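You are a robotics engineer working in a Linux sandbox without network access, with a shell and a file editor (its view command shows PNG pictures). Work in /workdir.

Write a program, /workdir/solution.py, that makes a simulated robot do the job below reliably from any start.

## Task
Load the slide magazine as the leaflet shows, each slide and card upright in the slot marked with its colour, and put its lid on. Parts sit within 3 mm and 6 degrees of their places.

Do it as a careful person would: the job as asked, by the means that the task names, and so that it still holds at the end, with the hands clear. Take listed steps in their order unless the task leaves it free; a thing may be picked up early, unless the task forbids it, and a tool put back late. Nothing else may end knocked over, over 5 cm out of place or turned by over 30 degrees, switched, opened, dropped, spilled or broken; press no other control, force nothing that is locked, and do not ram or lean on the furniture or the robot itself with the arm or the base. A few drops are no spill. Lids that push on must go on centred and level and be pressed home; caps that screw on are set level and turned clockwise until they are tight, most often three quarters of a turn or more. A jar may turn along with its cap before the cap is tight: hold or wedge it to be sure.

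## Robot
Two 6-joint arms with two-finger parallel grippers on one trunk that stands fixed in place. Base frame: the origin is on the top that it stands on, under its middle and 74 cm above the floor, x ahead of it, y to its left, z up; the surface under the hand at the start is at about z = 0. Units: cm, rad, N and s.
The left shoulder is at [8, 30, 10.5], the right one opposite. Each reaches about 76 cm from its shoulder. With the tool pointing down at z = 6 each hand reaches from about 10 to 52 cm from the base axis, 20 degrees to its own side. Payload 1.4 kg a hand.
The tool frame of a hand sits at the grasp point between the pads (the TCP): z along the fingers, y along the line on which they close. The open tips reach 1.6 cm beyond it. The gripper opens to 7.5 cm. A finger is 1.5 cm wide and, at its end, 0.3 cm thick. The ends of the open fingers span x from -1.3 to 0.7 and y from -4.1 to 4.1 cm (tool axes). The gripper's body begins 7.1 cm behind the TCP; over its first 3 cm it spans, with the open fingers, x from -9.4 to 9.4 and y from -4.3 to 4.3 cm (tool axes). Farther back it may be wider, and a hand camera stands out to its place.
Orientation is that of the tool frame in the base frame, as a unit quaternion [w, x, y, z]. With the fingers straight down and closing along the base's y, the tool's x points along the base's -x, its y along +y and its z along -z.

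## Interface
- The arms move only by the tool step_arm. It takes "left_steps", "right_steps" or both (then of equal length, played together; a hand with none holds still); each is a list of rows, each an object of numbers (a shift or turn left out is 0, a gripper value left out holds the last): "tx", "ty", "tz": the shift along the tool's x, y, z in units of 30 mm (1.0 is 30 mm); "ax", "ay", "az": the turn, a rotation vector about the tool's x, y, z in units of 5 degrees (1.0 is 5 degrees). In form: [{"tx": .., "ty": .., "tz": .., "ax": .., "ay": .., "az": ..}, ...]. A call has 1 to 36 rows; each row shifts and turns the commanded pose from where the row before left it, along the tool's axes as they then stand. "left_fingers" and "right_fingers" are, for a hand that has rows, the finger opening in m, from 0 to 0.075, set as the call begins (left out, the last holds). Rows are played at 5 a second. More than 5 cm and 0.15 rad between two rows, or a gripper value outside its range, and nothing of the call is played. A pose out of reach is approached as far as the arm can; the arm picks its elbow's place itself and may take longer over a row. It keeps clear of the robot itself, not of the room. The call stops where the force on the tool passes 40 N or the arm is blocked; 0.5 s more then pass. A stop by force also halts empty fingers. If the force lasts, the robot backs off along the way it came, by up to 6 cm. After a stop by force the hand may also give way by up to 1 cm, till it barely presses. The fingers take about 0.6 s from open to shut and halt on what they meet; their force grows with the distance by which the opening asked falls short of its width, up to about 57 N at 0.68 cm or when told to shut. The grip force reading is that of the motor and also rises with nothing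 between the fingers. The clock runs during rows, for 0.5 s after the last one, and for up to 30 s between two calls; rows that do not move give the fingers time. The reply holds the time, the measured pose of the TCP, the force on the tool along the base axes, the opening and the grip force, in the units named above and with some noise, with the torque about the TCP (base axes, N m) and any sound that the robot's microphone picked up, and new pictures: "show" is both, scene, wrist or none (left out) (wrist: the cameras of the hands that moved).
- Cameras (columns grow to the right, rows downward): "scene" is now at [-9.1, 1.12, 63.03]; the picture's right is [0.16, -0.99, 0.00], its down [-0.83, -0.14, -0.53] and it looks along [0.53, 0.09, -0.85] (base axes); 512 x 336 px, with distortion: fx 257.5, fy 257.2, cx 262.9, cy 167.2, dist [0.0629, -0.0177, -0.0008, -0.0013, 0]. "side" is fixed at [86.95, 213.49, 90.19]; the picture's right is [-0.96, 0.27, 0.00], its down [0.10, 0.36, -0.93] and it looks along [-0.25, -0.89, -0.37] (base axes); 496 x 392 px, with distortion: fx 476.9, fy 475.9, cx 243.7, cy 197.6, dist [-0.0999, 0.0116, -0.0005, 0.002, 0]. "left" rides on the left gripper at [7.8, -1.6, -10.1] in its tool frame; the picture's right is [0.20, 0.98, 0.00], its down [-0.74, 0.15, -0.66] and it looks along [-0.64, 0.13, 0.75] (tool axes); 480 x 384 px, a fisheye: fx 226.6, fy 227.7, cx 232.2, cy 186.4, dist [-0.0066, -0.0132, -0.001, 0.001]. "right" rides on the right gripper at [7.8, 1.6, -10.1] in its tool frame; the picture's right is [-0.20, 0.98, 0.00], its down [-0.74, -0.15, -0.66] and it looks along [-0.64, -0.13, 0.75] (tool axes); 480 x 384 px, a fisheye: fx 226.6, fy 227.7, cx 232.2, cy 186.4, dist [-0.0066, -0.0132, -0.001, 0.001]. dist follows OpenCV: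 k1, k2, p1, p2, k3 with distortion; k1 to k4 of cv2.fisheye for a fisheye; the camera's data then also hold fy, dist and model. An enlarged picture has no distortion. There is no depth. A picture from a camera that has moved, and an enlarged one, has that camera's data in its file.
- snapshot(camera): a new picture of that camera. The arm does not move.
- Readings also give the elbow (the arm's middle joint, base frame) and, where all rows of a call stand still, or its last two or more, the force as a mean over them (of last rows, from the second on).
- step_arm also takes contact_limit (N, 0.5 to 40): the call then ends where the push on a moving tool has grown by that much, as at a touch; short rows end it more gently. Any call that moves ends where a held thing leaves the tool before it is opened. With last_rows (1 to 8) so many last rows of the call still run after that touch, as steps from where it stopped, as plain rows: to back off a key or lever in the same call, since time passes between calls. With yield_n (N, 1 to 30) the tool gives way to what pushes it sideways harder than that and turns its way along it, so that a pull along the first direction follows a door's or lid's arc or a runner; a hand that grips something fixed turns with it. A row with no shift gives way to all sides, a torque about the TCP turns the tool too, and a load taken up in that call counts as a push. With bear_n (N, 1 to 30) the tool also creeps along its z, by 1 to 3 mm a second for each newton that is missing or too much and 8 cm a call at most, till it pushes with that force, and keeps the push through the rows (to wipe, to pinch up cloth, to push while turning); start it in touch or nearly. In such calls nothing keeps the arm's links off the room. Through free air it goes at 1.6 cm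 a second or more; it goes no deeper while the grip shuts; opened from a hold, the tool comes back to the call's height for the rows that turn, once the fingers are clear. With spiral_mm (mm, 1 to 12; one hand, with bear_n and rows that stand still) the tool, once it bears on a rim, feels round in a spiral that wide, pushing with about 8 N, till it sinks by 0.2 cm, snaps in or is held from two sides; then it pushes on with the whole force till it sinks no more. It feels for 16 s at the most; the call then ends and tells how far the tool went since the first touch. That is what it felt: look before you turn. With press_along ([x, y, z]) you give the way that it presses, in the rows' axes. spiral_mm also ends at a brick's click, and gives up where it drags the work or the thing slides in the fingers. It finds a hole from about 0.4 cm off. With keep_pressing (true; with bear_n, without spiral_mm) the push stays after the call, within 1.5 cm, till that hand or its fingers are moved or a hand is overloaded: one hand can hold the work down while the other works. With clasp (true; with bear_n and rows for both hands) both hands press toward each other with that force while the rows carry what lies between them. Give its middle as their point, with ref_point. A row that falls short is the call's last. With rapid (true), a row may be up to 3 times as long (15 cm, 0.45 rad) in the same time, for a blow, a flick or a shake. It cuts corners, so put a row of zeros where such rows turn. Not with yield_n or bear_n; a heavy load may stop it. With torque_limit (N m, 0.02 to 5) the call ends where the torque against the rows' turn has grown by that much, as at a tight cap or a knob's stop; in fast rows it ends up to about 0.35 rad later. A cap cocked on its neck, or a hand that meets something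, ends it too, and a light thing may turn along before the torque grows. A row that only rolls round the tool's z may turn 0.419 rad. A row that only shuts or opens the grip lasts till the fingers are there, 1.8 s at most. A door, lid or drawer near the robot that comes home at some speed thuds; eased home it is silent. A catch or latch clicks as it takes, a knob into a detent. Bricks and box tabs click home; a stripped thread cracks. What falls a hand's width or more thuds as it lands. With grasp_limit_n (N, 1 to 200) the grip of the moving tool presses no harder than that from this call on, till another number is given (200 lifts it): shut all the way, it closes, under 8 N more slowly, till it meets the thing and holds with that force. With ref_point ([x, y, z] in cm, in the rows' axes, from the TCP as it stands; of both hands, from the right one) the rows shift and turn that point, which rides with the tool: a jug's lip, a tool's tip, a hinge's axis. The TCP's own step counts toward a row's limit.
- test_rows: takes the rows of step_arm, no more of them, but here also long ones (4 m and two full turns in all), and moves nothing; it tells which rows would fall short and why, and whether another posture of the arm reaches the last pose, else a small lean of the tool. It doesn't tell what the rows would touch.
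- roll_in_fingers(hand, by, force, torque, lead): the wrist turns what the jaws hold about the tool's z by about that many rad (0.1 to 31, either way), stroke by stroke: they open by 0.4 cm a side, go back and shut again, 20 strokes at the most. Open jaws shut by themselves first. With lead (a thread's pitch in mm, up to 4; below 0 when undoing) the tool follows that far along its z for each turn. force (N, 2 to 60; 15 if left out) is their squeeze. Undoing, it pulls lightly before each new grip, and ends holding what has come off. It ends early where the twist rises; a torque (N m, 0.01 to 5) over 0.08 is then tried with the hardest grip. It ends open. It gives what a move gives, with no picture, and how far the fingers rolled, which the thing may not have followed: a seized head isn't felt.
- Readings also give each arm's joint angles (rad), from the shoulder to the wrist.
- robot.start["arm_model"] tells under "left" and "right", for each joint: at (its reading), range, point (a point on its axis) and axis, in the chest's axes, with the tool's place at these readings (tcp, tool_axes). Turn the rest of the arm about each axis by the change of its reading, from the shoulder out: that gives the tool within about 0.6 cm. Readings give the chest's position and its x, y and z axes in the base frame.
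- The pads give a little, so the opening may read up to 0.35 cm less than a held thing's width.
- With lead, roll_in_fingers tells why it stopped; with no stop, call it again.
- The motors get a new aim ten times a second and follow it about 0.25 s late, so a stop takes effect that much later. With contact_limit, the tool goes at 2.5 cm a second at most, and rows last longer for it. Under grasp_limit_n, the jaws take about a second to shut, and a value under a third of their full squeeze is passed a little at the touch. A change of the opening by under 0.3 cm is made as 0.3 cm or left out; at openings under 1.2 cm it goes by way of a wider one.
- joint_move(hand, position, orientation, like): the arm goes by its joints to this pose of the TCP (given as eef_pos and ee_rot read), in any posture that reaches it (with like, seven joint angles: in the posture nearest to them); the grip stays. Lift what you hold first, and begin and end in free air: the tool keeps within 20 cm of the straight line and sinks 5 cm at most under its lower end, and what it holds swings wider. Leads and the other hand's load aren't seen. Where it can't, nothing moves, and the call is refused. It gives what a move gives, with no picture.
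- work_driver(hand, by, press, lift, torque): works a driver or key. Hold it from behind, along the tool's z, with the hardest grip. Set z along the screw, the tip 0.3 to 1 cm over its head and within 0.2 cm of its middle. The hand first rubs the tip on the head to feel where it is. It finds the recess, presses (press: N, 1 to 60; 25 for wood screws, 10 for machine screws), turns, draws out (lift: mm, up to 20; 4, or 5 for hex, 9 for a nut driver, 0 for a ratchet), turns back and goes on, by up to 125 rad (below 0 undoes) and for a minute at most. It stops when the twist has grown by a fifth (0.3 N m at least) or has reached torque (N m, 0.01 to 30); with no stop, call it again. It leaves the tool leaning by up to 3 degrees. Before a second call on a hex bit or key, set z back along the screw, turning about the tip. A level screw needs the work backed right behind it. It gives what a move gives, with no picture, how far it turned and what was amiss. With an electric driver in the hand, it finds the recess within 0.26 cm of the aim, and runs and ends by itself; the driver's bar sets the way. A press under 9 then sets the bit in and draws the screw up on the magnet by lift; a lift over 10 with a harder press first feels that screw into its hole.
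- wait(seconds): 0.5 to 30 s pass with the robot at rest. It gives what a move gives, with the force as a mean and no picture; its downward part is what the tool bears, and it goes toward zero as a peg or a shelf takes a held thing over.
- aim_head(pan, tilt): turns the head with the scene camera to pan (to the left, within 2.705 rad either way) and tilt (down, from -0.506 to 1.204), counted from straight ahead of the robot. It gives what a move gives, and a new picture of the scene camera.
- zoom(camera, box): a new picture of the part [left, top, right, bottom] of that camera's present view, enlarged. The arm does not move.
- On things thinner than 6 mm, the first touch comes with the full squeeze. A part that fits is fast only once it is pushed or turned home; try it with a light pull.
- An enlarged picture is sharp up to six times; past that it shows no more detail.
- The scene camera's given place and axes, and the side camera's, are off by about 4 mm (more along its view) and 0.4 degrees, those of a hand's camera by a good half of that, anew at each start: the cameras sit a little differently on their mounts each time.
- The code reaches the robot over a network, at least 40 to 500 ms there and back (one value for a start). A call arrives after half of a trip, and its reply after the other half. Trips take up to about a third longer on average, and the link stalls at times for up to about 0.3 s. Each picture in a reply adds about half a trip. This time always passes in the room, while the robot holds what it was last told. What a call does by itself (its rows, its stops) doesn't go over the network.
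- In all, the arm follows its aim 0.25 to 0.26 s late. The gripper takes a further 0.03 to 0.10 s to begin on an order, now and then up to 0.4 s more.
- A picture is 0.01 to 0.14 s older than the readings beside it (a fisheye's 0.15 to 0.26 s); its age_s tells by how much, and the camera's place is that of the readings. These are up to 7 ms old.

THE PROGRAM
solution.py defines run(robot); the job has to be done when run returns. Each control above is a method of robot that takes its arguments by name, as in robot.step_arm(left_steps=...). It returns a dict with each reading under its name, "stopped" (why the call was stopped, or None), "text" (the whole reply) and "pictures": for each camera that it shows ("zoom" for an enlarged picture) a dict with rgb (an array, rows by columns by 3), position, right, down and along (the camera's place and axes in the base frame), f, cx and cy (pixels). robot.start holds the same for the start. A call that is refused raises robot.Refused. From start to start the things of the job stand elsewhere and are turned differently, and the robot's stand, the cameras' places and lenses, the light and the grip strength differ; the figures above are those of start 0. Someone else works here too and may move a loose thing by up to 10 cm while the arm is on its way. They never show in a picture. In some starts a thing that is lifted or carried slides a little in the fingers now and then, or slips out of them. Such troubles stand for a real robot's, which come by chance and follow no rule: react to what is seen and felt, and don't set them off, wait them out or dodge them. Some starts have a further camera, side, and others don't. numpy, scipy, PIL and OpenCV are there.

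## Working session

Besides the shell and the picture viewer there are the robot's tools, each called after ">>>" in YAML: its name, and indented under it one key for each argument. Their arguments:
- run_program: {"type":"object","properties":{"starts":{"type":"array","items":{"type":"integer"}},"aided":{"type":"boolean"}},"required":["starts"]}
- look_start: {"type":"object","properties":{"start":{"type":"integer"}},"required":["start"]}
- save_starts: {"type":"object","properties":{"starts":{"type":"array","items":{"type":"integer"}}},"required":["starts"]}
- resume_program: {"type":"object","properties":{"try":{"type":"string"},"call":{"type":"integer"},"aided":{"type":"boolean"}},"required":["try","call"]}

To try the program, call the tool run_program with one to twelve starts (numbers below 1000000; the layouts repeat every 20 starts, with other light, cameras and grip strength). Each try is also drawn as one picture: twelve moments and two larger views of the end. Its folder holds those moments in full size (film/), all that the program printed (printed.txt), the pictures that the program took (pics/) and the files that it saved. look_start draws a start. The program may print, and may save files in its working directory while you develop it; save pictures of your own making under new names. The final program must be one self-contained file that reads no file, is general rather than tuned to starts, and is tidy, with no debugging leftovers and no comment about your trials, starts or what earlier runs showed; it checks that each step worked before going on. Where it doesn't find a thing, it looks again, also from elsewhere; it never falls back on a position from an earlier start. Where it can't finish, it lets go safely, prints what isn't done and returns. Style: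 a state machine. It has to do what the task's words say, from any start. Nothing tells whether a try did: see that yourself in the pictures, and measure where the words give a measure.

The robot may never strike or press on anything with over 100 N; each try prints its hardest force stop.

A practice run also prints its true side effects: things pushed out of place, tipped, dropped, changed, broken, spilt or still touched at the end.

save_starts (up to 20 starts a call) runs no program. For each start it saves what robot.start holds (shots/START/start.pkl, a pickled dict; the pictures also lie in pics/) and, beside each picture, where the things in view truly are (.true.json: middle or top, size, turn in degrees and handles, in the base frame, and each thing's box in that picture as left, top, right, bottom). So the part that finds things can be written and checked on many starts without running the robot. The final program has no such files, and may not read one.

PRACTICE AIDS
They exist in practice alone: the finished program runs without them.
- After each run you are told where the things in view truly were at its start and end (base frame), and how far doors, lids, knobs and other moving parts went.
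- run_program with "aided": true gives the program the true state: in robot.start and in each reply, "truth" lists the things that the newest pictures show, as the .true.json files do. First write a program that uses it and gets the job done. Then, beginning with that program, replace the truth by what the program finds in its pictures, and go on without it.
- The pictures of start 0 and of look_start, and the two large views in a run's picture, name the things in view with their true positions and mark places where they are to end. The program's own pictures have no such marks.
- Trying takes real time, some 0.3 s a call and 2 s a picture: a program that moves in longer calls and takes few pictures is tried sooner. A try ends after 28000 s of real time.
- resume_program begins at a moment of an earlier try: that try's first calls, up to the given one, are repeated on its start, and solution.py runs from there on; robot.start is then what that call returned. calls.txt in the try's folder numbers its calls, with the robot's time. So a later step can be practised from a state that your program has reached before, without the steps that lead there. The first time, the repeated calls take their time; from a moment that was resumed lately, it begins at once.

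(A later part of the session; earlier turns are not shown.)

```bash
cd /workdir/dev; cat p4b_fallen.py p5_belief.py p6_arm.py
```

```text
# ---------------------------------------------------------------- looking for a part that has fallen

FIVE = np.linspace(-1, 1, 5)
ON_EACH_EDGE = pose(about(1, np.arange(4) * np.pi / 2))


class Face:
    """The spots by which a part is known at any turn: a rim of its colour, a patch in that, and a ring round it.

    Its outline is the same after each of the turns; in a picture, sky is above 0 for the bluer spots of the patch.
    """

    def __init__(self, colour, normal, rim, patch, ring, turns=np.eye(4)[None], sky=0):
        self.colour, self.normal, self.points = colour, np.array(normal), np.vstack([rim, patch, ring])
        self.cuts, self.turns, self.sky = np.cumsum([len(rim), len(patch)]), turns, sky


def border(xs, ys, zs):
    """The points of a flat grid that lie on its border."""
    points = grid(xs, ys, zs)
    return points[((points == points.min(0)) | (points == points.max(0))).sum(1) > 1]


def slide_face(name):
    ring = border(2.9 * FIVE, [0], 2.9 * FIVE)
    if name == "card":
        rim = np.vstack([grid(2.2 * FIVE, [0], [-2.2, -1.2, 0, 2.1]), grid([-0.9, 0, 0.9], [0], [3.05])])
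        label = grid(1.8 * FIVE, [0], [0.6, 1.05, 1.5])
        return Face(PALETTE[name], (0, 1, 0), rim, label, ring[ring[:, 2] < 2], ON_EACH_EDGE)
    rim = np.vstack([border(2.15 * FIVE, [0], 2.15 * FIVE), grid(1.5 * FIVE, [0], [-1.55, 1.55])])
    patch = grid(1.45 * FIVE, [0], [-1, 0, 1])
    return Face(PALETTE[name], (0, 1, 0), rim, patch, ring, ON_EACH_EDGE, patch[:, 2])


def lid_face():
    rim = np.vstack([border(2.8 * FIVE, 5.8 * FIVE, [5.6]), grid([-1, 0, 1], [-4.3, 4.3], [5.6])])
    return Face(TINT, UP, rim, grid([-0.3, 0.3], 2.1 * FIVE, [7.18]), border(3.9 * FIVE, 7 * FIVE, [5.6]))


class Ground:
    """The table and the boxes on it, round a place, as a shape rests on them."""

    def __init__(self, place, boxes, shape):
        self.origin, steps = shift(*place[:2]), np.arange(-120, 121) / 4
        self.boxes = [box for box in boxes if box.distance(place) < 25]
        above, rays = inv(self.origin @ shift(z=1000)), grid(steps, steps, [-1000])
        depths = [box.at(above).grown(0.03).depth(rays) for box in self.boxes] + [np.ones(len(rays))]
        self.heights = 1000 * (1 - np.min(depths, axis=0)).reshape(len(steps), -1)
        body = shape.boxes[0]
        self.points = apply(body.T, grid(*[np.linspace(-h, h, 5) if h > 0.5 else [0] for h in body.half]))

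    def landed(self, poses):
        return self.points @ np.swapaxes(poses[:, :3, :3], 1, 2) + poses[:, None, :3, 3]

    def rest(self, poses):
        """These poses, which are counted from the place, each let down till the shape touches."""
        x, y, z = np.moveaxis(self.landed(poses), -1, 0)
        i, j = np.clip(4 * np.array([x, y]) + 120.5, 0, 240).astype(int)
        poses[:, 2, 3] += (self.heights[i, j] - z).max(1) + 0.1
        return self.origin @ poses

    def gaps(self, poses):
        """How far the shape is from touching at these poses, which lie close together."""
        points = self.landed(poses)
        near = [box for box in self.boxes if box.distance(points[0]).min() < 3]
        return np.min([points[..., 2]] + [box.distance(points) for box in near], axis=(0, 2)) - 0.1


class View:
    """A picture that was taken from the pose eye; boxes in the camera's frame hide parts of it."""

    def __init__(self, picture, eye, hiding):
        self.picture, self.eye, self.hiding, self.cast = picture, eye, hiding, picture.cast()
        rays = picture.rays(grid(np.arange(0, picture.width, 3), np.arange(0, picture.height, 3)))
        rays /= np.linalg.norm(rays, axis=1, keepdims=True)
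        self.ranges = np.min([box.depth(rays) for box in hiding], axis=0).reshape((picture.width + 2) // 3, -1)

    def likeness(self, face, poses):
        """For each pose, how much the picture looks like the face there, and how much of that it shows; up to 1."""
        T = (inv(self.eye) @ poses).astype(np.float32)
        X = face.points.astype(np.float32) @ np.swapaxes(T[:, :3, :3], 1, 2) + T[:, None, :3, 3]
        uv = self.picture.pixels(X)
        i, j = np.moveaxis(np.clip(uv / 3 + 0.5, 0, np.subtract(self.ranges.shape, 1)).astype(int), -1, 0)
        shown = self.picture.inside(uv) & (np.linalg.norm(X, axis=-1) < self.ranges[i, j] + 0.5)
        got, on_rim = hue_space(self.picture.sample(uv, 1.0)), np.arange(len(face.points)) < face.cuts[0]
        fitting = shown + 1e-6
        for _ in range(2):
            middle = (fitting * on_rim)[:, None] @ got / (fitting @ on_rim)[:, None, None]
            unlike = ((got - middle) ** 2).sum(-1) / (0.1 * np.linalg.norm(middle, axis=-1) + 0.05) ** 2
            fitting = shown * np.where(on_rim, 1, unlike ** 2) / (1 + unlike ** 2) + 1e-6
        sums, counts = (np.add.reduceat(values, [0, *face.cuts], axis=1) for values in (fitting, 1.0 * shown))
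        rim, patch, ring = ((sums + 0.3) / (counts + 1)).T
        shades = hue_space(np.minimum(np.exp(SHADES) * self.cast * face.colour, 1))
        misfit = (np.linalg.norm(middle - shades, axis=-1) + 0.15 * np.abs(SHADES[:, 0] + 0.1)).min(1)
        upright = 0.85 - 0.15 * np.tanh(((got - middle)[..., 2] * shown)[:, slice(*face.cuts)] @ np.resize(face.sky, np.diff(face.cuts)))
        facing = np.abs((T[:, :3, :3] @ face.normal * T[:, :3, 3]).sum(1)) / np.linalg.norm(T[:, :3, 3], axis=1)
        return (rim ** 2 * patch * (0.5 + 0.5 * ring) * upright / (1 + (misfit / 0.25) ** 2),
                np.clip(2 * facing - 0.3, 0, 1) * shown.mean(1) ** 2)


class Scanner:
    """Looks for a shape with a face in several views at once."""

    def __init__(self, shape, face, views, ground):
        self.shape, self.face, self.views, self.ground = shape, face, views, ground
        self.random = np.random.default_rng(0)

    def likeness(self, poses):
        values, weights = np.transpose([view.likeness(self.face, poses) for view in self.views], (1, 0, 2))
        return (values * weights).sum(0) / (weights.sum(0) + 0.3)

    def scatter(self, stance, radius, count=40000):
        """Poses in which it might rest within a radius, in a stance or tilted from that."""
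        x, y, yaw, *tilts = self.random.normal(size=(5, count)) * np.c_[[radius / 2, radius / 2, 9, 0.3, 0.3]]
        R = turn(np.c_[(*tilts, 0 * x)] * (np.arange(count) % 2)[:, None]) @ about(2, yaw)
        return self.ground.rest(pose(R, np.c_[x, y, 0 * x]) @ stance @ self.random.choice(self.face.turns, count))

    def leads(self, poses, keep):
        """The likeliest few of these poses, each drawn toward what the views show, with its likeness."""
        scores = np.concatenate([self.likeness(some) for some in np.array_split(poses, 1 + len(poses) // 4000)])
        for _ in range(keep):
            T = poses[scores.argmax()]
            scores[np.linalg.norm(poses[:, :3, 3] - T[:3, 3], axis=1) < 1.2] = -1
            for size in (1, 1, 0.7, 0.7, 0.5, 0.35, 0.25):
                steps = size * self.random.normal(size=(200, 6)) * [0.4, 0.4, 0.4, 0.13, 0.13, 0.13]
                near = T @ np.vstack([self.face.turns, twist(steps)])
                values = self.likeness(near) / (1 + (self.ground.gaps(near) / 1.2) ** 2)
                T = near[values.argmax()]
            yield values.max(), T

    def confirm(self, T):
        """How surely the shape is at about the pose T, going by its edges, and where just it is."""
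        information, pull, scores = np.linalg.inv(spread_of(0.5, 8)), np.zeros(6), np.array([0, 0.3])
        for view in self.views:
            weight = view.likeness(self.face, T[None])[1][0]
            match = Fitter(view.picture, self.shape, inv(view.eye) @ T, view.hiding).find(spread_of(0.25, 3), 1, 600)
            scores += weight * np.array([match.score, 1])
            if match.score > 0.45:
                told = np.linalg.solve(np.eye(6) + match.information @ spread_of(0.2, 1.5), match.information)
                information, pull = information + told, pull + told @ untwist(inv(T) @ view.eye @ match.T)
        return scores[0] / scores[1], T @ twist(np.linalg.solve(information, pull))

# ---------------------------------------------------------------- what is known

FIT_NOISE = spread_of(0.025, 0.2)


class Belief:
    """One Kalman filter for the errors of the arms, the cameras and the things' poses."""

    def __init__(self):
        self.mean, self.cov, self.rows = np.zeros(0), np.zeros((0, 0)), {}

    def __getitem__(self, key):
        return self.mean[self.rows[key]]

    def renew(self, key, spread, keep=0.0):
        """Forgets all but a share of what is known under this key."""
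        if key not in self.rows:
            self.rows[key] = np.arange(len(spread)) + len(self.mean)
            self.mean, self.cov = np.pad(self.mean, (0, len(spread))), np.pad(self.cov, (0, len(spread)))
        rows = self.rows[key]
        self.mean[rows] *= keep
        self.cov[rows] *= keep
        self.cov[:, rows] *= keep
        self.loosen(key, (1 - keep ** 2) * spread)

    def loosen(self, key, spread):
        self.cov[np.ix_(self.rows[key], self.rows[key])] += spread

    def expect(self, keys, predict):
        """A predicted pose, how it turns on each error, and its spread."""
        T, H = predict(), np.zeros((6, len(self.mean)))
        for row in np.concatenate([self.rows[key] for key in keys]):
            self.mean[row] += 1e-4
            H[:, row] = untwist(inv(T) @ predict()) / 1e-4
            self.mean[row] -= 1e-4
        return T, H, H @ self.cov @ H.T + FIT_NOISE

    def learn(self, keys, predict, match):
        soften, before = np.linalg.inv(np.eye(6) + match.information @ FIT_NOISE), self.mean
        information, pull = soften @ match.information, soften @ match.pull
        for _ in range(3):
            T, H, _ = self.expect(keys, predict)
            away = untwist(inv(match.T) @ T) + H @ (before - self.mean)
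            gain = self.cov @ H.T @ np.linalg.inv(np.eye(6) + information @ H @ self.cov @ H.T)
            self.mean = before + gain @ (pull - information @ away)
        self.cov -= gain @ information @ H @ self.cov
        self.cov = (self.cov + self.cov.T) / 2


class Thing:
    """A thing on the table or in a hand; its pose is kept in the frame of its holder."""

    def __init__(self, belief, name, shape, T, spread, holder=None):
        self.belief, self.name, self.shape = belief, name, shape
        self.put(T, spread, holder)

    def put(self, T, spread, holder=None):
        self.base, self.holder = T, holder
        self.belief.renew(self, spread)

    @property
    def local(self):
        return self.base @ twist(self.belief[self])

    @property
    def T(self):
        return self.holder.T @ self.local if self.holder else self.local

    @property
    def keys(self):
        return [self] + (self.holder.keys if self.holder else [])

    def own(self, spread):
        """A spread along the base's axes, as one along its own."""
        return carried(spread, pose(self.T[:3, :3]))

    def boxes(self):
        T = self.T
        return [box.at(T) for box in self.shape.boxes]

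# ---------------------------------------------------------------- an arm

FRICTION_LAG = np.array([[-6, -16, -19, -13, -11, -9], [6, 14, 12, 11, 13, 10]]) / 1000
STICK_SLIP = np.array([2.0, 3.0, 3.5, 2.5, 2.5, 2.5]) / 1000
STIFFNESS = np.array([80, 85, 82, 15, 10, 10.0])
SWING, SHOULDER = np.eye(6)[:2]
ROW_UNITS = np.r_[[3.0] * 3, [np.radians(5)] * 3]
ARM_ERRORS = np.diag(np.r_[[0.025, 0.025, 0.025, 0.04, 0.03, 0.03], [0.3] * 3, [0.008] * 3, [3e-4, 3e-4, 1e-3],
                           [0.001, 0.001]] ** 2)
WOBBLE = np.diag(np.array([0.0015, 0.0012, 0.0012, 0.002, 0.002, 0.002]) ** 2)


class Trouble(Exception):
    """A step didn't work."""


class Arm:
    """Moves one arm along joint paths, making up for its friction and for the errors of its readings."""

    def __init__(self, robot, hand, belief):
        self.robot, self.hand, self.belief = robot, hand, belief
        self.chain, self.wide = Chain(robot.start, hand), Picture(robot.start["pictures"][hand])
        self.keys = [(hand, "errors"), (hand, "wobble"), (hand, "fingers")]
        for key, spread in zip(self.keys, (ARM_ERRORS, WOBBLE, spread_of(0.25, 0.3))):
            belief.renew(key, spread)
        self.lag, self.way, self.held = FRICTION_LAG.copy(), np.zeros(6), None
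        self.take(robot.start)
        self.aim, self.in_step, self.tuned = self.read, False, False

    @property
    def doubt(self):
        """About how far off its camera may be, in cm and in degrees."""
        return 0.5 if self.tuned else 2.5

    def find_fingers(self):
        """Learns from a picture at rest how the camera sits on the hand."""
        self.take(self.robot.wait(seconds=1))
        self.wide = Picture(self.robot.snapshot(camera=self.hand)["pictures"][self.hand])
        self.chain.camera = inv(self.chain.forward(self.read)) @ self.wide.T
        sight = self.keys, lambda: inv(self.lens)
        T, _, spread = self.belief.expect(*sight)
        match = Fitter(self.wide, fingers_shape(self.opening), T).find(spread)
        if match.score > 0.5:
            self.belief.learn(*sight, match)

    def take(self, reply):
        self.reply, self.opening = reply, reply[self.hand + "_opening"]
        q = np.array(reply[self.hand + "_joint angles"])[JOINTS]
        off = reply[self.hand + "_eef_pos"] - self.chain.forward(q)[:3, 3]
        self.read = q + np.linalg.pinv(self.chain.jacobian(q)[:3], 0.05) @ off

    def offsets(self, q):
        """True less read joint angles: fixed errors, sag under the arm's weight, and play in the gears."""
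        errors = self.belief[self.keys[0]]
        *joints, (tcp, _) = self.chain.frames(q)
        out = np.zeros(np.shape(q)) + errors[:6] + self.belief[self.keys[1]]
        for j, (p, _) in enumerate(joints):
            out[..., j + 1] += errors[12 + j] * (np.linalg.norm((tcp - p)[..., :2], axis=-1) - (30, 30, 8)[j])
        out[..., [0, 4]] += (errors[15:] - [0.0025, 0.0014]) * self.way[[0, 4]]
        return out

    @property
    def mount(self):
        """The true tool frame, in the one that the chain gives."""
        return self.chain.camera @ twist(self.belief[self.keys[0]][6:12]) @ inv(self.lens)

    @property
    def lens(self):
        """The camera in the true tool frame."""
        return twist(self.belief[self.keys[2]]) @ self.chain.camera

    @property
    def q(self):
        return self.read + self.offsets(self.read)

    @property
    def T(self):
        return self.chain.forward(self.q) @ self.mount

    @property
    def eye(self):
        return self.T @ self.lens

    def solve(self, T):
        """True joint angles for these poses of the tool, and their room to the limits."""
        q, room = self.chain.inverse(T @ inv(self.mount))
        return q, np.where(room > -0.3, self.room(q), room)

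    def room(self, q):
        return self.chain.room(q - self.offsets(q))

    def raised(self, T, least, most):
        """The pose T raised by most, or by as much as the arm can reach."""
        heights = np.arange(max(most, least + 0.1), least, -0.5)
        room = self.solve(np.array([shift(0, 0, height) @ T for height in heights]))[1]
        return shift(0, 0, heights[room > 0.07].max(initial=least)) @ T

    def line(self, *poses, step=0.5):
        """The joint path along straight lines from where the tool is through these poses."""
        out = [self.T]
        for T in poses:
            A, (cm, rad) = out[-1], apart(out[-1], T)
            out += [between(A, T, s) for s in np.linspace(0, 1, 2 + int(max(cm, 25 * rad) / step))[1:]]
        return self.solve(np.array(out))[0]

    def sync(self):
        """Sets the commanded pose, which a stop leaves unknown, to where the arm is."""
        self.aim = np.clip(self.read, self.chain.limits[:, 0] + 0.03, self.chain.limits[:, 1] - 0.03)
        T = self.chain.forward(self.aim)
        quaternion = np.roll(Rotation.from_matrix(T[:3, :3]).as_quat(), 1)
        self.take(self.robot.joint_move(hand=self.hand, position=T[:3, 3].tolist(), orientation=quaternion.tolist()))
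        self.belief.renew(self.keys[1], WOBBLE)
        self.in_step = True

    def rows(self, path, speed):
        """Commanded joint angles, row by row, along a path of true ones."""
        path = np.where(np.ptp(path, axis=0) > 1e-6, path - self.offsets(path), self.read)
        poses = self.chain.forward(path)
        steps = np.array([apart(A, B) for A, B in zip(poses, poses[1:])]) * [1, 27]
        along = np.r_[0, np.cumsum(np.maximum(steps.max(1), 25 * np.abs(np.diff(path, axis=0)).max(1)) + 1e-9)]
        count = int(np.ceil(along[-1] / speed))
        if count > 2:
            paces = np.minimum(1, (np.minimum(np.arange(count + 2), np.arange(count + 2)[::-1]) + 1) / 2.6)
        else:
            paces = np.ones(count)
        at = np.cumsum(paces) / paces.sum() * along[-1]
        wanted = np.stack([np.interp(at, along, path[:, j]) for j in range(6)], 1)
        lag, last, aims = self.aim - self.read, self.read, []
        lag = np.where(np.abs(wanted - last).max(0) < 0.001, np.clip(lag, *0.5 * self.lag), lag)
        for q in wanted:
            change = np.where(np.abs(q - last) < 0.001, 0, q - last)
            lag = np.where(change > 0, np.maximum(lag, self.lag[1]), lag)
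            lag = np.where(change < 0, np.minimum(lag, self.lag[0]), lag)
            lag = np.where(np.abs(q - self.read) > 0.012, np.clip(lag, *self.lag), lag)
            self.way, last = np.clip(self.way + change / 0.003, -1, 1), last + change
            aims.append(last + lag)
        return aims + aims[-1:] * 2

    def play(self, wanted, **options):
        """Sends the rows that take the commanded pose through these joint angles."""
        aims = [self.aim]
        for aim in np.clip(wanted, self.chain.limits[:, 0] + 0.005, self.chain.limits[:, 1] - 0.005):
            cm, rad = apart(self.chain.forward(aims[-1]), self.chain.forward(aim))
            aims += list(np.linspace(aims[-1], aim, 2 + int(max(cm / 4.2, rad / 0.13)))[1:])
        aims = aims[1:]
        for first in range(0, len(aims), 36):
            poses = self.chain.forward(np.array([self.aim, *aims[first:first + 36]]))
            rows = [dict(zip(("tx", "ty", "tz", "ax", "ay", "az"), (untwist(inv(A) @ B) / ROW_UNITS).tolist()))
                    for A, B in zip(poses, poses[1:])]
            self.take(self.robot.step_arm(**{self.hand + "_steps": rows}, **options))
            self.aim = aims[first:first + 36][-1]
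            if self.reply["stopped"]:
                self.aim, self.in_step = self.read, False
                raise Trouble(f"the {self.hand} arm was stopped: {self.reply['stopped']}")

    def follow(self, path, speed=3.0, opening=None, **options):
        """Follows a path of true joint angles at speed cm a row."""
        before = self.read
        if opening is not None:
            options[self.hand + "_fingers"] = opening / 100
        self.play(self.rows(path, speed), **options)
        if np.abs(self.aim - self.read).max() > 0.1:
            self.in_step = False
            raise Trouble(f"the {self.hand} arm is held up")
        moved = self.read - before
        self.belief.renew(self.keys[1], WOBBLE, keep=0.97 * np.exp(-np.abs(moved).max() / 0.4))
        for side, sign in enumerate((-1, 1)):
            surprise = np.clip(self.aim - self.read - self.lag[side], -0.004, 0.004)
            self.lag[side] += 0.3 * surprise * (sign * moved > 0.02) * (self.way == sign)

    def go(self, *poses, speed=1.0, **options):
        self.follow(self.line(*poses), speed, **options)

    def nudge(self, T, point, speed=0.5, **options):
        """Moves toward the pose T with as few joints as will do, for each one that breaks loose adds an error."""
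        q = self.q
        J = self.chain.jacobian(q)
        J[:3] += np.cross(J[3:].T, apply(self.T, point) - self.chain.forward(q)[:3, 3]).T
        J /= np.array([0.08, 0.08, 0.2, 0.02, 0.02, 0.025])[:, None]
        want, choices = J @ (self.solve(T)[0] - q), []
        for used in grid(*[[0, 1]] * 6)[1:]:
            change = np.linalg.lstsq(J * used, want, rcond=None)[0]
            cost = ((J @ change - want) ** 2).sum() + ((J * used * STICK_SLIP) ** 2).sum()
            choices.append((cost + 9 * (self.chain.room(self.read + change) < 0.02), change))
        self.follow(np.linspace(q, q + min(choices, key=lambda o: o[0])[1], 4), speed, **options)

    def lever(self, q, point):
        """How far a point of the tool is from the shoulder, seen from above."""
        return np.hypot(*(apply(self.chain.forward(q) @ self.mount, point) - self.chain.frames(q)[0][0])[:2])

    def dip(self, point, down):
        """Lowers a point of the tool by the shoulder alone: friction holds the other joints, so it keeps its course."""
        self.follow(np.linspace(self.q, self.q + SHOULDER * down / self.lever(self.q, point), 4), 0.3)

    def stalled(self):
        """Whether the shoulder trails its command by more than friction makes it."""
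        return self.aim[1] - self.read[1] > 0.033

    def push(self, force):
        """Bears down with the fingertips, by commanding each joint as far on as it gives under that force."""
        J, tool = self.chain.jacobian(self.read), self.chain.forward(self.read)[:3, 2]
        give = -force * (J[:3] + np.cross(J[3:].T, TIP * tool).T)[2] / 100 / STIFFNESS
        self.play([*np.linspace(self.aim, self.read + give, 4)[1:], self.read + give])
        self.belief.renew(self.keys[1], 4 * WOBBLE)

    def miss(self, T, point):
        """How far the tool is from the pose T, in cm at a point of it; height and tilt count for less."""
        away = turn_of(self.T[:3, :3] @ T[:3, :3].T)
        return np.linalg.norm(np.r_[(apply(self.T, point) - apply(T, point)) * [1, 1, 0.35], 2.5 * away])

    def settle(self, T, point, within, tries=5):
        for _ in range(tries):
            if self.miss(T, point) > within:
                self.nudge(T, point)

    def grip(self, opening, rows=3, **options):
        self.play([self.aim] * rows, **{self.hand + "_fingers": opening / 100}, **options)

    def let_go(self, opening):
        self.held = None
        self.grip(min(opening, 7.5))

    def faces(self, T):
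        """Whether the place T lies well within the view of the hand's camera."""
        x, y, z = (inv(self.eye) @ T)[:3, 3]
        return np.hypot(x / 1.4, y) < z

    def picture(self, points=None):
        """A picture of the hand's camera: enlarged to show these points, or else the whole view."""
        if points is None:
            picture = Picture(self.robot.snapshot(camera=self.hand)["pictures"][self.hand])
        else:
            box = self.wide.frame(apply(inv(self.eye), points))
            picture = Picture(self.robot.zoom(camera=self.hand, box=box)["pictures"]["zoom"])
        read = self.chain.inverse(picture.T @ inv(self.chain.camera))[0]
        if np.abs(read - self.read).max() < 0.05:
            self.read = read
        return picture

    def boxes(self):
        """What of the hand may hide things from its camera."""
        T, gap = self.T, self.opening / 2
        boxes = [Box.spanning((x, side * gap * (gap > 0.3), z), (0.75, side * (gap + thick), -7)) for side in (-1, 1)
                 for x, thick, z in ((-0.6, 0.3, 1.5), (-1.4, 0.5, 0.3), (-2.6, 0.8, -1.3), (-4.5, 1.5, -3.2))]
        return [box.at(T) for box in boxes + [Box.spanning((-9.4, -4.3, -11), (1.4, 4.3, -6.6))]]

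    def balls(self, q, opening=None):
        """Centres and radii of the balls that fill the arm: with what it holds, or else at the given opening."""
        hand = self.chain.hand_balls(self.opening if opening is None else opening)
        if self.held and opening is None:
            filling = self.held.shape.filling()
            hand = np.vstack([hand, np.c_[apply(self.held.local, filling[:, :3]), filling[:, 3]]])
        return self.chain.balls(q, np.c_[apply(self.mount, hand[:, :3]), hand[:, 3]])


class Head:
    """The scene camera."""

    keys, doubt = ["head"], 0.4

    def __init__(self, robot, belief):
        self.robot, self.belief = robot, belief
        self.wide = Picture(robot.start["pictures"]["scene"])
        belief.renew("head", spread_of([0.4, 0.4, 0.7], 0.4))

    @property
    def eye(self):
        return self.wide.T @ twist(self.belief["head"])

    def aim(self, pan, tilt):
        reply = self.robot.aim_head(pan=float(np.clip(pan, -2.6, 2.6)), tilt=float(np.clip(tilt, 0, 1.2)))
        self.wide = Picture(reply["pictures"]["scene"])
        self.belief.loosen("head", spread_of(0.02, 0.05))

    def faces(self, T):
        """It can turn to any place below it."""
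        return T[2, 3] < self.eye[2, 3]

    def picture(self, points=None):
        """The whole view as the head turned, or one enlarged to show these points; it turns to them if it has to."""
        if points is None:
            return self.wide
        if not self.wide.inside(self.wide.project(points), 8).all():
            x, y, z = points.mean(0) - self.eye[:3, 3]
            self.aim(np.arctan2(y, x), np.arctan2(-z, np.hypot(x, y)))
        box = self.wide.frame(apply(inv(self.eye), points))
        return Picture(self.robot.zoom(camera="scene", box=box)["pictures"]["zoom"])
```

```bash
cd /workdir/dev; cat p7_cell.py p8_plan.py
```

```text
# ---------------------------------------------------------------- the work place

STANDING = spread_of([1.2, 1.2, 0.01], [0.03, 0.03, 6])
JOSTLED = spread_of([0.08, 0.08, 0], [0, 0, 0.4])
IN_GROOVE = carried(spread_of([0.16, 0.03, 0.02], [0.7, 0.3, 0.4]), shift(0, 0, 2))
CRUISE = 7.8
PARKED, LOOKOUT = np.array([[0.0, -0.45, 1.35, 0.9, np.pi / 2, 0.0], [0.0, -0.2, 1.6, 1.42, np.pi / 2, 0.0]])
DOWNWARD = [R for R in Rotation.random(3000, 0).as_matrix() if R[2, 2] < -0.62]
POST = [Box.spanning((-5.2, -5.2, 0), (5.2, 5.2, 5.5)), Box(pose(turn([0, -0.2, 0]), (-6, 0, 32)), (2.6, 2.6, 33))]


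class Cell:
    """The robot and the things round it: looking at them, and moving between them."""

    def __init__(self, robot):
        self.robot, self.belief, self.things, self.leaflet = robot, Belief(), [], None
        self.head, self.overview = Head(robot, self.belief), None
        self.arms = [Arm(robot, hand, self.belief) for hand in ("left", "right")]

    def other(self, arm):
        return self.arms[1 - self.arms.index(arm)]

    def hiding(self, viewer, shown):
        """The boxes, in the camera's frame, that may hide the things to be shown."""
        boxes = [box for thing in self.things if thing not in shown for box in thing.boxes()]
        if viewer is self.head:
            balls = [ball for arm in self.arms for ball in zip(*arm.balls(arm.q))]
            boxes += [Box(shift(*centre), [0.8 * radius] * 3) for centre, radius in balls if radius > 2]
        else:
            boxes += viewer.boxes()
        back = inv(viewer.eye)
        return [box.at(back).grown(-0.02) for box in boxes]

    def outline(self, thing):
        """The shape to look for, and the things in it; a rack counts with its slides."""
        slides = [other for other in self.things if other.holder is thing and thing.name == "rack"]
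        return loaded(thing.shape, [(s.name, s.local) for s in slides]) if slides else thing.shape, [thing] + slides

    def see(self, viewer, picture, thing, least, doubt=None):
        """Learns from a picture where a thing is, which may have moved within doubt; tells whether it was there."""
        sight = viewer.keys + thing.keys, lambda: inv(viewer.eye) @ thing.T
        (T, _, spread), (shape, shown) = self.belief.expect(*sight), self.outline(thing)
        fitter = Fitter(picture, shape, T, self.hiding(viewer, shown))
        match = fitter.find(spread)
        away = untwist(inv(T) @ match.T)
        unlikely = away @ np.linalg.solve(spread, away) > 30
        if doubt is not None:
            moved = fitter.find(spread + doubt)
            away = untwist(inv(T) @ moved.T)
            lead = -0.05 if unlikely else max(0.07, 0.015 * away @ np.linalg.solve(spread + doubt, away))
            if moved.score > max(least, match.score - 0.03) and moved.merit > match.merit + lead:
                if apart(T, moved.T)[0] > 4 * max(1, viewer.doubt):
                    return False
                self.belief.loosen(thing, 2 * doubt)
                match = moved
        if match.score > least:
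            self.belief.learn(*sight, match)
        return match.score > least

    def on_table(self, points):
        """Whether the first view of the table showed its top at these points."""
        uv = self.overview.project(points * [1, 1, 0])
        shades = self.overview.sample(uv) / self.overview.cast() / TOP
        return self.overview.inside(uv).all() and (np.ptp(shades, axis=1) < 0.22 * shades.mean(1)).all()

    def obstacles(self, arm, things):
        boxes = POST + [Box(shift(*other.chain.foot), (4.2, 4.2, 7)) for other in self.arms]
        boxes += [box for thing in things if thing.holder is not arm for box in thing.boxes()]
        if self.leaflet:
            wall = Box.spanning((-90, 33, 0), (90, 60, 120)).at(self.leaflet.T)
            boxes += [box.grown(0.8) for box in self.leaflet.boxes()] + [wall]
        return boxes

    def clearance(self, arm, q, things=(), floor=0.0, opening=None, alone=False):
        """The least gap (cm) round the arm at these joint angles; the upper arm's foot is left out."""
        centres, radii = arm.balls(q, opening)
        own, own_radii = centres[..., :5, :], radii[:5]
        centres, radii = centres[..., 2:, :], radii[2:]
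        gaps = centres[..., 2] - floor
        low, high = centres.reshape(-1, 3).min(0) - 9, centres.reshape(-1, 3).max(0) + 9
        for box in self.obstacles(arm, things):
            corners = box.corners()
            if (corners.max(0) > low).all() and (corners.min(0) < high).all():
                gaps = np.minimum(gaps, box.distance(centres))
        other = self.other(arm)
        for centre, radius in zip(*[part[:18] for part in other.balls(PARKED if alone else other.q)]):
            gaps = np.minimum(gaps, np.linalg.norm(centres - centre, axis=-1) - radius - 3)
        inner = np.linalg.norm(centres[..., 11:, None, :] - own[..., None, :, :], axis=-1) - own_radii - 2.2
        gaps[..., 11:] = np.minimum(gaps[..., 11:], inner.min(-1))
        return (gaps - radii).min(-1)

    def free(self, arm, T):
        q, room = arm.solve(T)
        return room > 0.05 and self.clearance(arm, q, self.things) > 0.3

    def route(self, arm, goal, opening):
        """A short joint path to the goal that keeps, where it can, above all that stands on the table."""
        start, random = arm.q, np.random.default_rng(0)

        def gaps(path):
            return np.array([25 * arm.room(path), self.clearance(arm, path, self.things, opening=opening),
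                             self.clearance(arm, path, floor=CRUISE, opening=opening)])

        def judge(vias):
            way = np.array([start, *vias, goal])
            path = np.vstack([np.linspace(a, b, 2 + int(np.abs(b - a).max() / 0.05))[:-1] for a, b in zip(way, way[1:])]
                             + [goal])
            away = np.abs(path[:, None] - [start, goal]).max(-1)
            wanted = np.minimum(1.2, (ends[:, None] - 0.3 + np.multiply.outer([5, 6, 3], away)).min(-1))
            lack = np.maximum(wanted - gaps(path), 0).max(1)
            return lack @ [5, 5, 1] + 2 * np.linalg.norm(np.diff(way, axis=0), axis=1).sum(), lack, vias, path

        ends = gaps(np.array([start, goal]))
        cost, lack, vias, path = judge(np.linspace(start, goal, 5)[[1, 3]])
        for attempt in range(400):
            if not lack.any():
                break
            upward = np.array([0, -0.5, 0, -0.2, 0, 0]) * (attempt % 2)
            aside = random.normal(size=6) * [0.2, 0.4, 0.5, 0.6, 0.4, 0.2] + upward
            trial = judge(vias + np.outer(random.choice([0, 1, 1], 2), aside) * random.uniform(0.2, 1) ** 2)
            if trial[0] < cost:
                cost, lack, vias, path = trial
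        if lack[:2].max() > 0.6 or ends[:2, 1].min() < -0.5:
            raise Trouble(f"the {arm.hand} arm finds no free way")
        return path

    def travel(self, arm, goal, opening=None):
        if not arm.in_step:
            arm.sync()
        arm.follow(self.route(arm, goal, opening), opening=opening)

    def park(self, *arms):
        for arm in arms:
            if np.abs(PARKED - arm.q).max() > 0.2:
                self.travel(arm, PARKED)

    def lookouts(self):
        """Brings one camera after another to a view of the table."""
        for pan in (0, 0.7, -0.7):
            self.head.aim(pan, 1.0)
            yield self.head
        for arm in self.arms:
            for swing in (-0.9, 0, 0.9):
                if self.clearance(arm, LOOKOUT + swing * SWING, self.things) > 3:
                    self.travel(arm, LOOKOUT + swing * SWING)
                    yield arm
            self.park(arm)

    def vacant(self, viewer, points, things):
        """Whether these points lie outside the things and aren't hidden by an arm."""
        return np.all([seen(apply(inv(viewer.eye), points), self.hiding(viewer, self.things))]
                      + [thing.boxes()[0].distance(points) > 2 for thing in things], axis=0)

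    def seek(self, name, shape, avoid, margin=3.3, yaw=6):
        """Looks for a thing from one place after another, and gives its pose."""
        for viewer in self.lookouts():
            picture, eye, leads = viewer.picture(), viewer.eye, []
            spread = spread_of([1.5, 1.5, viewer.doubt], [viewer.doubt, viewer.doubt, yaw])
            for T in sweep(picture, eye, shape, lambda points: self.vacant(viewer, points, avoid), 6, margin):
                match = Fitter(picture, shape, inv(eye) @ T).find(spread, keep=1, tries=1000)
                leads.append((match.merit, levelled(eye @ match.T)))
            for _, T in sorted(leads, key=lambda lead: -lead[0])[:3]:
                if not viewer.faces(T):
                    continue
                close = viewer.picture(apply(T, shape.corners() * 1.15))
                ways = [Fitter(close, shape, inv(viewer.eye) @ T @ F).find(spread) for F in (np.eye(4), HALF_TURN)]
                best = max(ways, key=lambda m: m.merit)
                if best.score > 0.45 and best.colour > 0.4:
                    T = levelled(viewer.eye @ best.T)
                    self.park(*self.arms)
                    return T
        raise Trouble(f"the {name} isn't in sight")

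    def viewpoints(self, arm, place):
        """Joint angles at which the hand points at a place from above, and the directions from there to its camera."""
        poses = np.array([pose(R, place - 14 * R[:, 2]) for R in DOWNWARD])
        (q, room), ways = arm.solve(poses), (poses @ arm.lens)[:, :3, 3] - place
        ways /= np.linalg.norm(ways, axis=1, keepdims=True)
        good = (room > 0.12) & (ways[:, 2] > 0.6) & (self.clearance(arm, q, self.things, 6, 7.5, alone=True) > 2)
        return q[good], ways[good]

    def round_about(self, place, count=3):
        """Brings the head's camera, then that of the nearer hand, to views of a place from different sides."""
        self.park(*self.arms)
        yield self.head
        views = {arm: self.viewpoints(arm, place) for arm in self.arms}
        arm = max(views, key=lambda arm: len(views[arm][0]) * (1 + 2 * arm.tuned))
        (q, ways), used = views[arm], [self.head.eye[:3, 3] - place]
        for _ in range(min(count, len(q))):
            alike = (ways @ np.transpose(used) / np.linalg.norm(used, axis=1)).max(1)
            best = np.argmin(alike + 0.03 * np.abs(q - arm.q).max(1))
            used.append(ways[best])
            self.travel(arm, q[best], 7.5)
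            yield arm

    def scanner(self, viewer, part, points):
        picture = viewer.picture(points)
        return Scanner(picture, viewer.eye, part.face, self.hiding(viewer, [part]))

    def leads(self, viewer, part, radius):
        """The likeliest few poses of a lost part, each with the thing that it would stand in."""
        ground = Ground(part.lost, [box for thing in self.things if thing is not part for box in thing.boxes()])
        scanner = self.scanner(viewer, part, apply(ground.origin, grid([-radius, radius], [-radius, radius], [3])))
        leads = [(*lead, None) for stance in part.stances for lead in scanner.search(ground, stance, radius)]
        for holder in self.things:
            if holder.name in part.berths:
                poses = holder.T @ part.berths[holder.name]
                values = scanner.likeness(poses)
                leads.append((values.max(), poses[values.argmax()], holder))
        unlike = []
        for value, T, holder in sorted(leads, key=lambda lead: -lead[0]):
            if value > 0.15 and all(np.hypot(*apart(T, other) * np.array([1, 4])) > 1.5 for other, _ in unlike):
                unlike.append((T, holder))
        return unlike[:4]

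    def seek_lost(self, part):
        """Looks round the place where a part was lost, from one place after another; tells whether it was found."""
        for viewer, radius in zip(self.lookouts(), (10, 16, 26) + (14,) * 7):
            finds = []
            for T, holder in self.leads(viewer, part, radius) if viewer.faces(shift(*part.lost)) else ():
                close = self.scanner(viewer, part, apply(T, part.shape.boxes[0].grown(2.5).corners()))
                sureness, fitted = close.confirm(part.shape, T)
                finds.append((sureness, inv(holder.T) @ T if holder else fitted, holder))
            sureness, T, holder = max(finds, key=lambda find: find[0], default=(0, None, None))
            if sureness > (0.2 if holder else 0.27):
                part.put(T, 4 * IN_GROOVE if holder else spread_of(viewer.doubt, 4), holder)
                self.see(viewer, viewer.picture(part.surroundings(2.5)), part, 0.4)
                return True
        return False

# ---------------------------------------------------------------- parts, grips and plans

PADS = shift(0, 0, 1)
TILTS = np.radians(np.arange(-45, 76, 5))
LYING = pose(turn([np.pi / 2, 0, 0]), (0, 0, SLIDE[1]))


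class Grip:
    """A way to hold a part: the fingertips reach down to a frame on it, tilted about the line that they close on."""

    def __init__(self, frame, tilt, along, width, opening, force, cost):
        R = turn([0, tilt, 0]) @ np.diag([1.0, -1, -1])
        self.T = frame @ pose(R, (along, 0, 0.65 * abs(np.sin(tilt))) - R @ (0.08, 0, TIP))
        self.width, self.opening, self.force, self.cost = width, opening, force, cost + (tilt - 0.2) ** 2

    def spread(self, cm, degrees):
        """The spread of a held part's pose that goes with this spread between the pads."""
        return carried(spread_of(cm, degrees), inv(self.T @ PADS))


def families(frame, *rest):
    """Two families of grips, with the camera on either side; those of one family differ only in their tilt."""
    return [[Grip(side, tilt, *rest) for tilt in TILTS] for side in (frame, frame @ HALF_TURN)]


class Part(Thing):
    """A thing that goes to its seat on the magazine.

    Heights are those of its foot above the seat: at clear it moves freely, at mouth it enters, and at free it is let
    go. It comes down by way of the heights and side steps in descent, which keep it off the slides that are in.
    After a fall it rests in one of its stances, or stands in a berth of some thing; lost is where to look for it.
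    """

    def __init__(self, *thing):
        super().__init__(*thing)
        self.status, self.failed, self.origin, self.lost, self.lying = "waiting", [], None, None, False

    @property
    def title(self):
        return self.name if self.name in ("lid", "card") else self.name + " slide"

    @property
    def stance(self):
        """How it is put on the table."""
        return LYING if self.lying else shift(*-self.foot)

    def surroundings(self, margin):
        return apply(self.T, self.shape.boxes[0].grown(margin).corners())

    def rise(self, T):
        """How far it has to be lifted from the pose T to pass over everything."""
        return CRUISE + 0.4 - apply(T, self.shape.corners())[:, 2].min()


class Slide(Part):
    foot, clear, mouth, free, descent = np.array([0, 0, -SLIDE[2]]), 3.7, 2.0, 1.0, ((4.3, -1.4), (3.7, -0.6))
    seating_force, seated = 3, carried(spread_of([0.06, 0.03, 0.03], [1.2, 0.5, 0.5]), shift(0, 0, 1.6))
    stances = [LYING, np.eye(4)]
    berths = {"magazine": np.vstack([slot(k) @ ON_EACH_EDGE for k in range(len(ORDER))]),
              "rack": np.vstack([shift(x, y, z + SLIDE[2]) @ ON_EACH_EDGE
                                 for y, z in GROOVES for x in np.arange(-15, 15, 0.3)])}

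    def __init__(self, belief, k, *place):
        super().__init__(belief, ORDER[k], slide_shape(ORDER[k]), *place)
        self.seat, self.face = slot(k), slide_face(self.name)

    def sequels(self, way, ways):
        """The ways in which it can be taken on from the table: it only stands between fingers on its faces."""
        return ways if self.lying else [way] if way.grips[0].width < 1 else []

    def grips(self):
        """By its faces or its edges; among the others in the magazine only by its faces, with the fingers close."""
        if isinstance(self.holder, Thing) and self.holder.name == "magazine":
            return families(shift(z=1.4), 0, 0.3, 1.3, 30, 0)
        force, cost = (3, 6) if self.name == "card" else (15, 3)
        if self.lying:
            under, tall = inv(LYING) @ shift(z=0.1), self.shape.corners()[:, 2].max() + SLIDE[2]
            return (families(under @ shift(y=-1.3) @ QUARTER_TURN, 0, 5.0, 6.4, force, 0)
                    + families(under @ shift(y=0.8) @ QUARTER_TURN, 0, 5.0, 6.4, force, 1)
                    + families(under @ shift(y=SLIDE[2] - tall / 2), 0, tall, tall + 1.4, force, 0))
        return (families(shift(z=1.4), 0, 0.3, 2.4, 30, 0) + families(shift(z=1.4), 1.5, 0.3, 2.4, 30, 0.4)
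                + families(shift(z=1.3) @ QUARTER_TURN, 0, 5.0, 7.0, force, cost))


class Lid(Part):
    foot, clear, mouth, free, descent, seat = np.zeros(3), 5.6, 1.4, 0.45, ((5.6, 0.0),), LID_SEAT
    seating_force, seated = 25, spread_of([0.04, 0.04, 0.3], [1.5, 2, 0.4])
    stances, berths, face = [np.eye(4), pose(turn([0, np.pi / 2, 0]), (-2.8, 0, 3.3))], {}, lid_face()

    def sequels(self, way, ways):
        return ways

    def grips(self):
        return families(shift(z=5.85) @ QUARTER_TURN, 0, 1.2, 4.0, 50, 0) + families(shift(z=5.85), 0, 5.0, 7.5, 50, 0.6)


class Plan:
    """An arm takes a part by a grip to a seat, on a base or else on the table; then another plan may follow."""

    def __init__(self, arm, part, grip, base, seat, cost):
        self.arm, self.part, self.grip, self.base, self.seat = arm, part, grip, base, seat
        self.cost, self.then, self.tries, self.taps = cost, None, 0, 0

    def taking(self, height=0.0):
        return shift(0, 0, height) @ self.part.T @ self.grip.T

    def placing(self, height=0.0, aside=0.0):
        held = inv(self.part.local) if self.part.holder is self.arm else self.grip.T
        return (self.base.T if self.base else np.eye(4)) @ shift(0, aside, height) @ self.seat @ held

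    def foot(self):
        """The held part's foot, in the tool frame."""
        return apply(self.part.local, self.part.foot)

    def offset(self):
        """Where the held part's foot is from its place, along the axes of the base."""
        away = apply(self.arm.T, self.foot()) - apply(self.placing(), self.foot())
        return away @ self.base.T[:3, :3] if self.base else away

    def hover(self):
        """The tool's pose from which a dip takes the part's foot through the mouth of its seat."""
        arm = self.arm
        q = arm.solve(self.placing(self.part.mouth))[0]
        return arm.chain.forward(q - SHOULDER * max(0.018, 0.5 / arm.lever(q, self.foot()))) @ arm.mount

    def lower(self, goal):
        """Lowers the held part to this height in a few dips, unless the arm stalls."""
        arm, mouth = self.arm, self.part.mouth
        lever = arm.lever(arm.q, self.foot())
        for _ in range(5):
            height = self.offset()[2]
            if height < goal + 0.25:
                break
            if height > mouth or lever > 28:
                arm.dip(self.foot(), height - max(goal, min(mouth - 0.01 * lever, height - 0.02 * lever)))
            else:
                arm.nudge(self.placing(max(goal, height - 0.5)), self.foot(), 0.15)
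            if arm.stalled():
                break

    def leave(self):
        """From now on the part is taken to stand in its seat."""
        self.part.put(self.seat, self.part.seated, self.base)
        self.part.status, self.part.lying = "placed", False

    def holds(self):
        return abs(self.arm.opening + 0.02 - 0.98 * self.grip.width) < 0.12 + 0.05 * self.grip.width


class Way:
    """What it costs one arm to handle a part with each grip of a family."""

    def __init__(self, cell, part, arm, grips):
        self.cell, self.part, self.arm, self.grips = cell, part, arm, grips
        self.others = [thing for thing in cell.things if thing is not part]
        self.seats, magazine = (part.seat, part.seat @ HALF_TURN), cell.magazine.T
        far = max(0, np.linalg.norm(magazine[:3, 3] - arm.chain.foot) - 40) / 10
        places = [magazine @ shift(0, aside, height) for height, aside in ((part.free + 0.5, 0), part.descent[0])]
        self.seating = np.array([self.effort(places @ seat, grips[0].width) for seat in self.seats])
        self.seating += far + 0.5 * (not arm.tuned)

    def effort(self, poses, opening):
        """How hard it is to hold the part at these poses, and to lift it from the last one over everything."""
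        held, top = np.array([grip.T for grip in self.grips]), shift(0, 0, self.part.rise(poses[-1])) @ poses[-1]
        q, room = self.arm.solve(np.array([T @ held for T in (*poses, top)]))
        gap, reached = np.full(room.shape, -1.0), room > 0
        if reached.any():
            gap[reached] = self.cell.clearance(self.arm, q[reached], self.others, opening=opening, alone=True)
        barred = (room < 0.02) | (gap < -0.4) if self.arm.held else (room < 0.06) | (gap < 0)
        cost = np.where(barred, np.inf, 0.05 / np.maximum(room, 0.01) + 0.3 / np.maximum(gap + 0.2, 0.05))
        return cost[:-1].max(0) + np.minimum(0.3 * cost[-1], 1.5)

    def taking(self, T):
        failed = [plan.grip.T for plan in self.part.failed if plan.arm is self.arm]
        costs = [grip.cost + 0.5 * sum(apart(grip.T, other)[1] < 0.2 for other in failed) for grip in self.grips]
        return self.effort((T, shift(0, 0, 3) @ T), self.grips[0].opening) + costs

    def holding(self, plan):
        """No cost for the grip that a plan has the part in, and no way to the others."""
        return np.where([plan.arm is self.arm and np.allclose(grip.T, plan.grip.T) for grip in self.grips], 0, np.inf)

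    def onward(self, costs):
        """The best plan to the part's seat, where each grip has cost this much so far."""
        total = self.seating + costs
        seat, grip = np.unravel_index(total.argmin(), total.shape)
        return Plan(self.arm, self.part, self.grips[grip], self.cell.magazine, self.seats[seat], total.min())

    def stopovers(self, costs):
        """Plans that stand the part on the bare table, in easy reach."""
        chain, boxes = self.arm.chain, self.cell.obstacles(self.arm, self.others)
        half = np.abs(apply(self.part.stance, self.part.shape.corners())).max(0)[:2] + 2
        footprint = grid(*np.outer(half, np.linspace(-1, 1, 5)), [0])
        swings, yaws = chain.side * np.arange(-0.8, 1.1, 0.2), np.arange(8) * np.pi / 4
        for reach, swing, yaw in grid([24, 30, 36, 42], swings, yaws):
            spot = flat(*chain.foot[:2], swing) @ flat(reach, 0, yaw)
            points, spot = apply(spot, footprint), spot @ self.part.stance
            if all(box.distance(points).min() > 1 for box in boxes) and self.cell.on_table(points):
                total = costs + self.taking(spot)
                if total.min() < np.inf:
                    yield Plan(self.arm, self.part, self.grips[total.argmin()], None, spot, total.min())


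def cheapest(plans):
    return min(plans, key=lambda plan: plan.cost)


def best_plan(cell, part, plan=None, final=True):
    """The best plan for a part, from where it stands or from the grip of a plan; if not final, just to the table."""
    ways = [Way(cell, part, arm, grips) for arm in cell.arms for grips in part.grips()]
    starts = {way: way.holding(plan) if plan else way.taking(part.T) for way in ways}
    plans = [way.onward(starts[way]) for way in ways if final]
    if all(plan.cost == np.inf for plan in plans):
        for way in ways:
            sequels = [sequel for sequel in part.sequels(way, ways) if sequel.seating.min() < np.inf]
            for stop in way.stopovers(starts[way]) if starts[way].min() < np.inf and (sequels or not final) else ():
                if final:
                    stop.then = cheapest(sequel.onward(sequel.taking(stop.seat)) for sequel in sequels)
                    stop.cost += stop.then.cost
                plans.append(stop)
    plans = [plan for plan in plans if plan.cost < np.inf]
    if not plans:
        raise Trouble(f"the {part.title} can't be brought to its place")
    return cheapest(plans)
```

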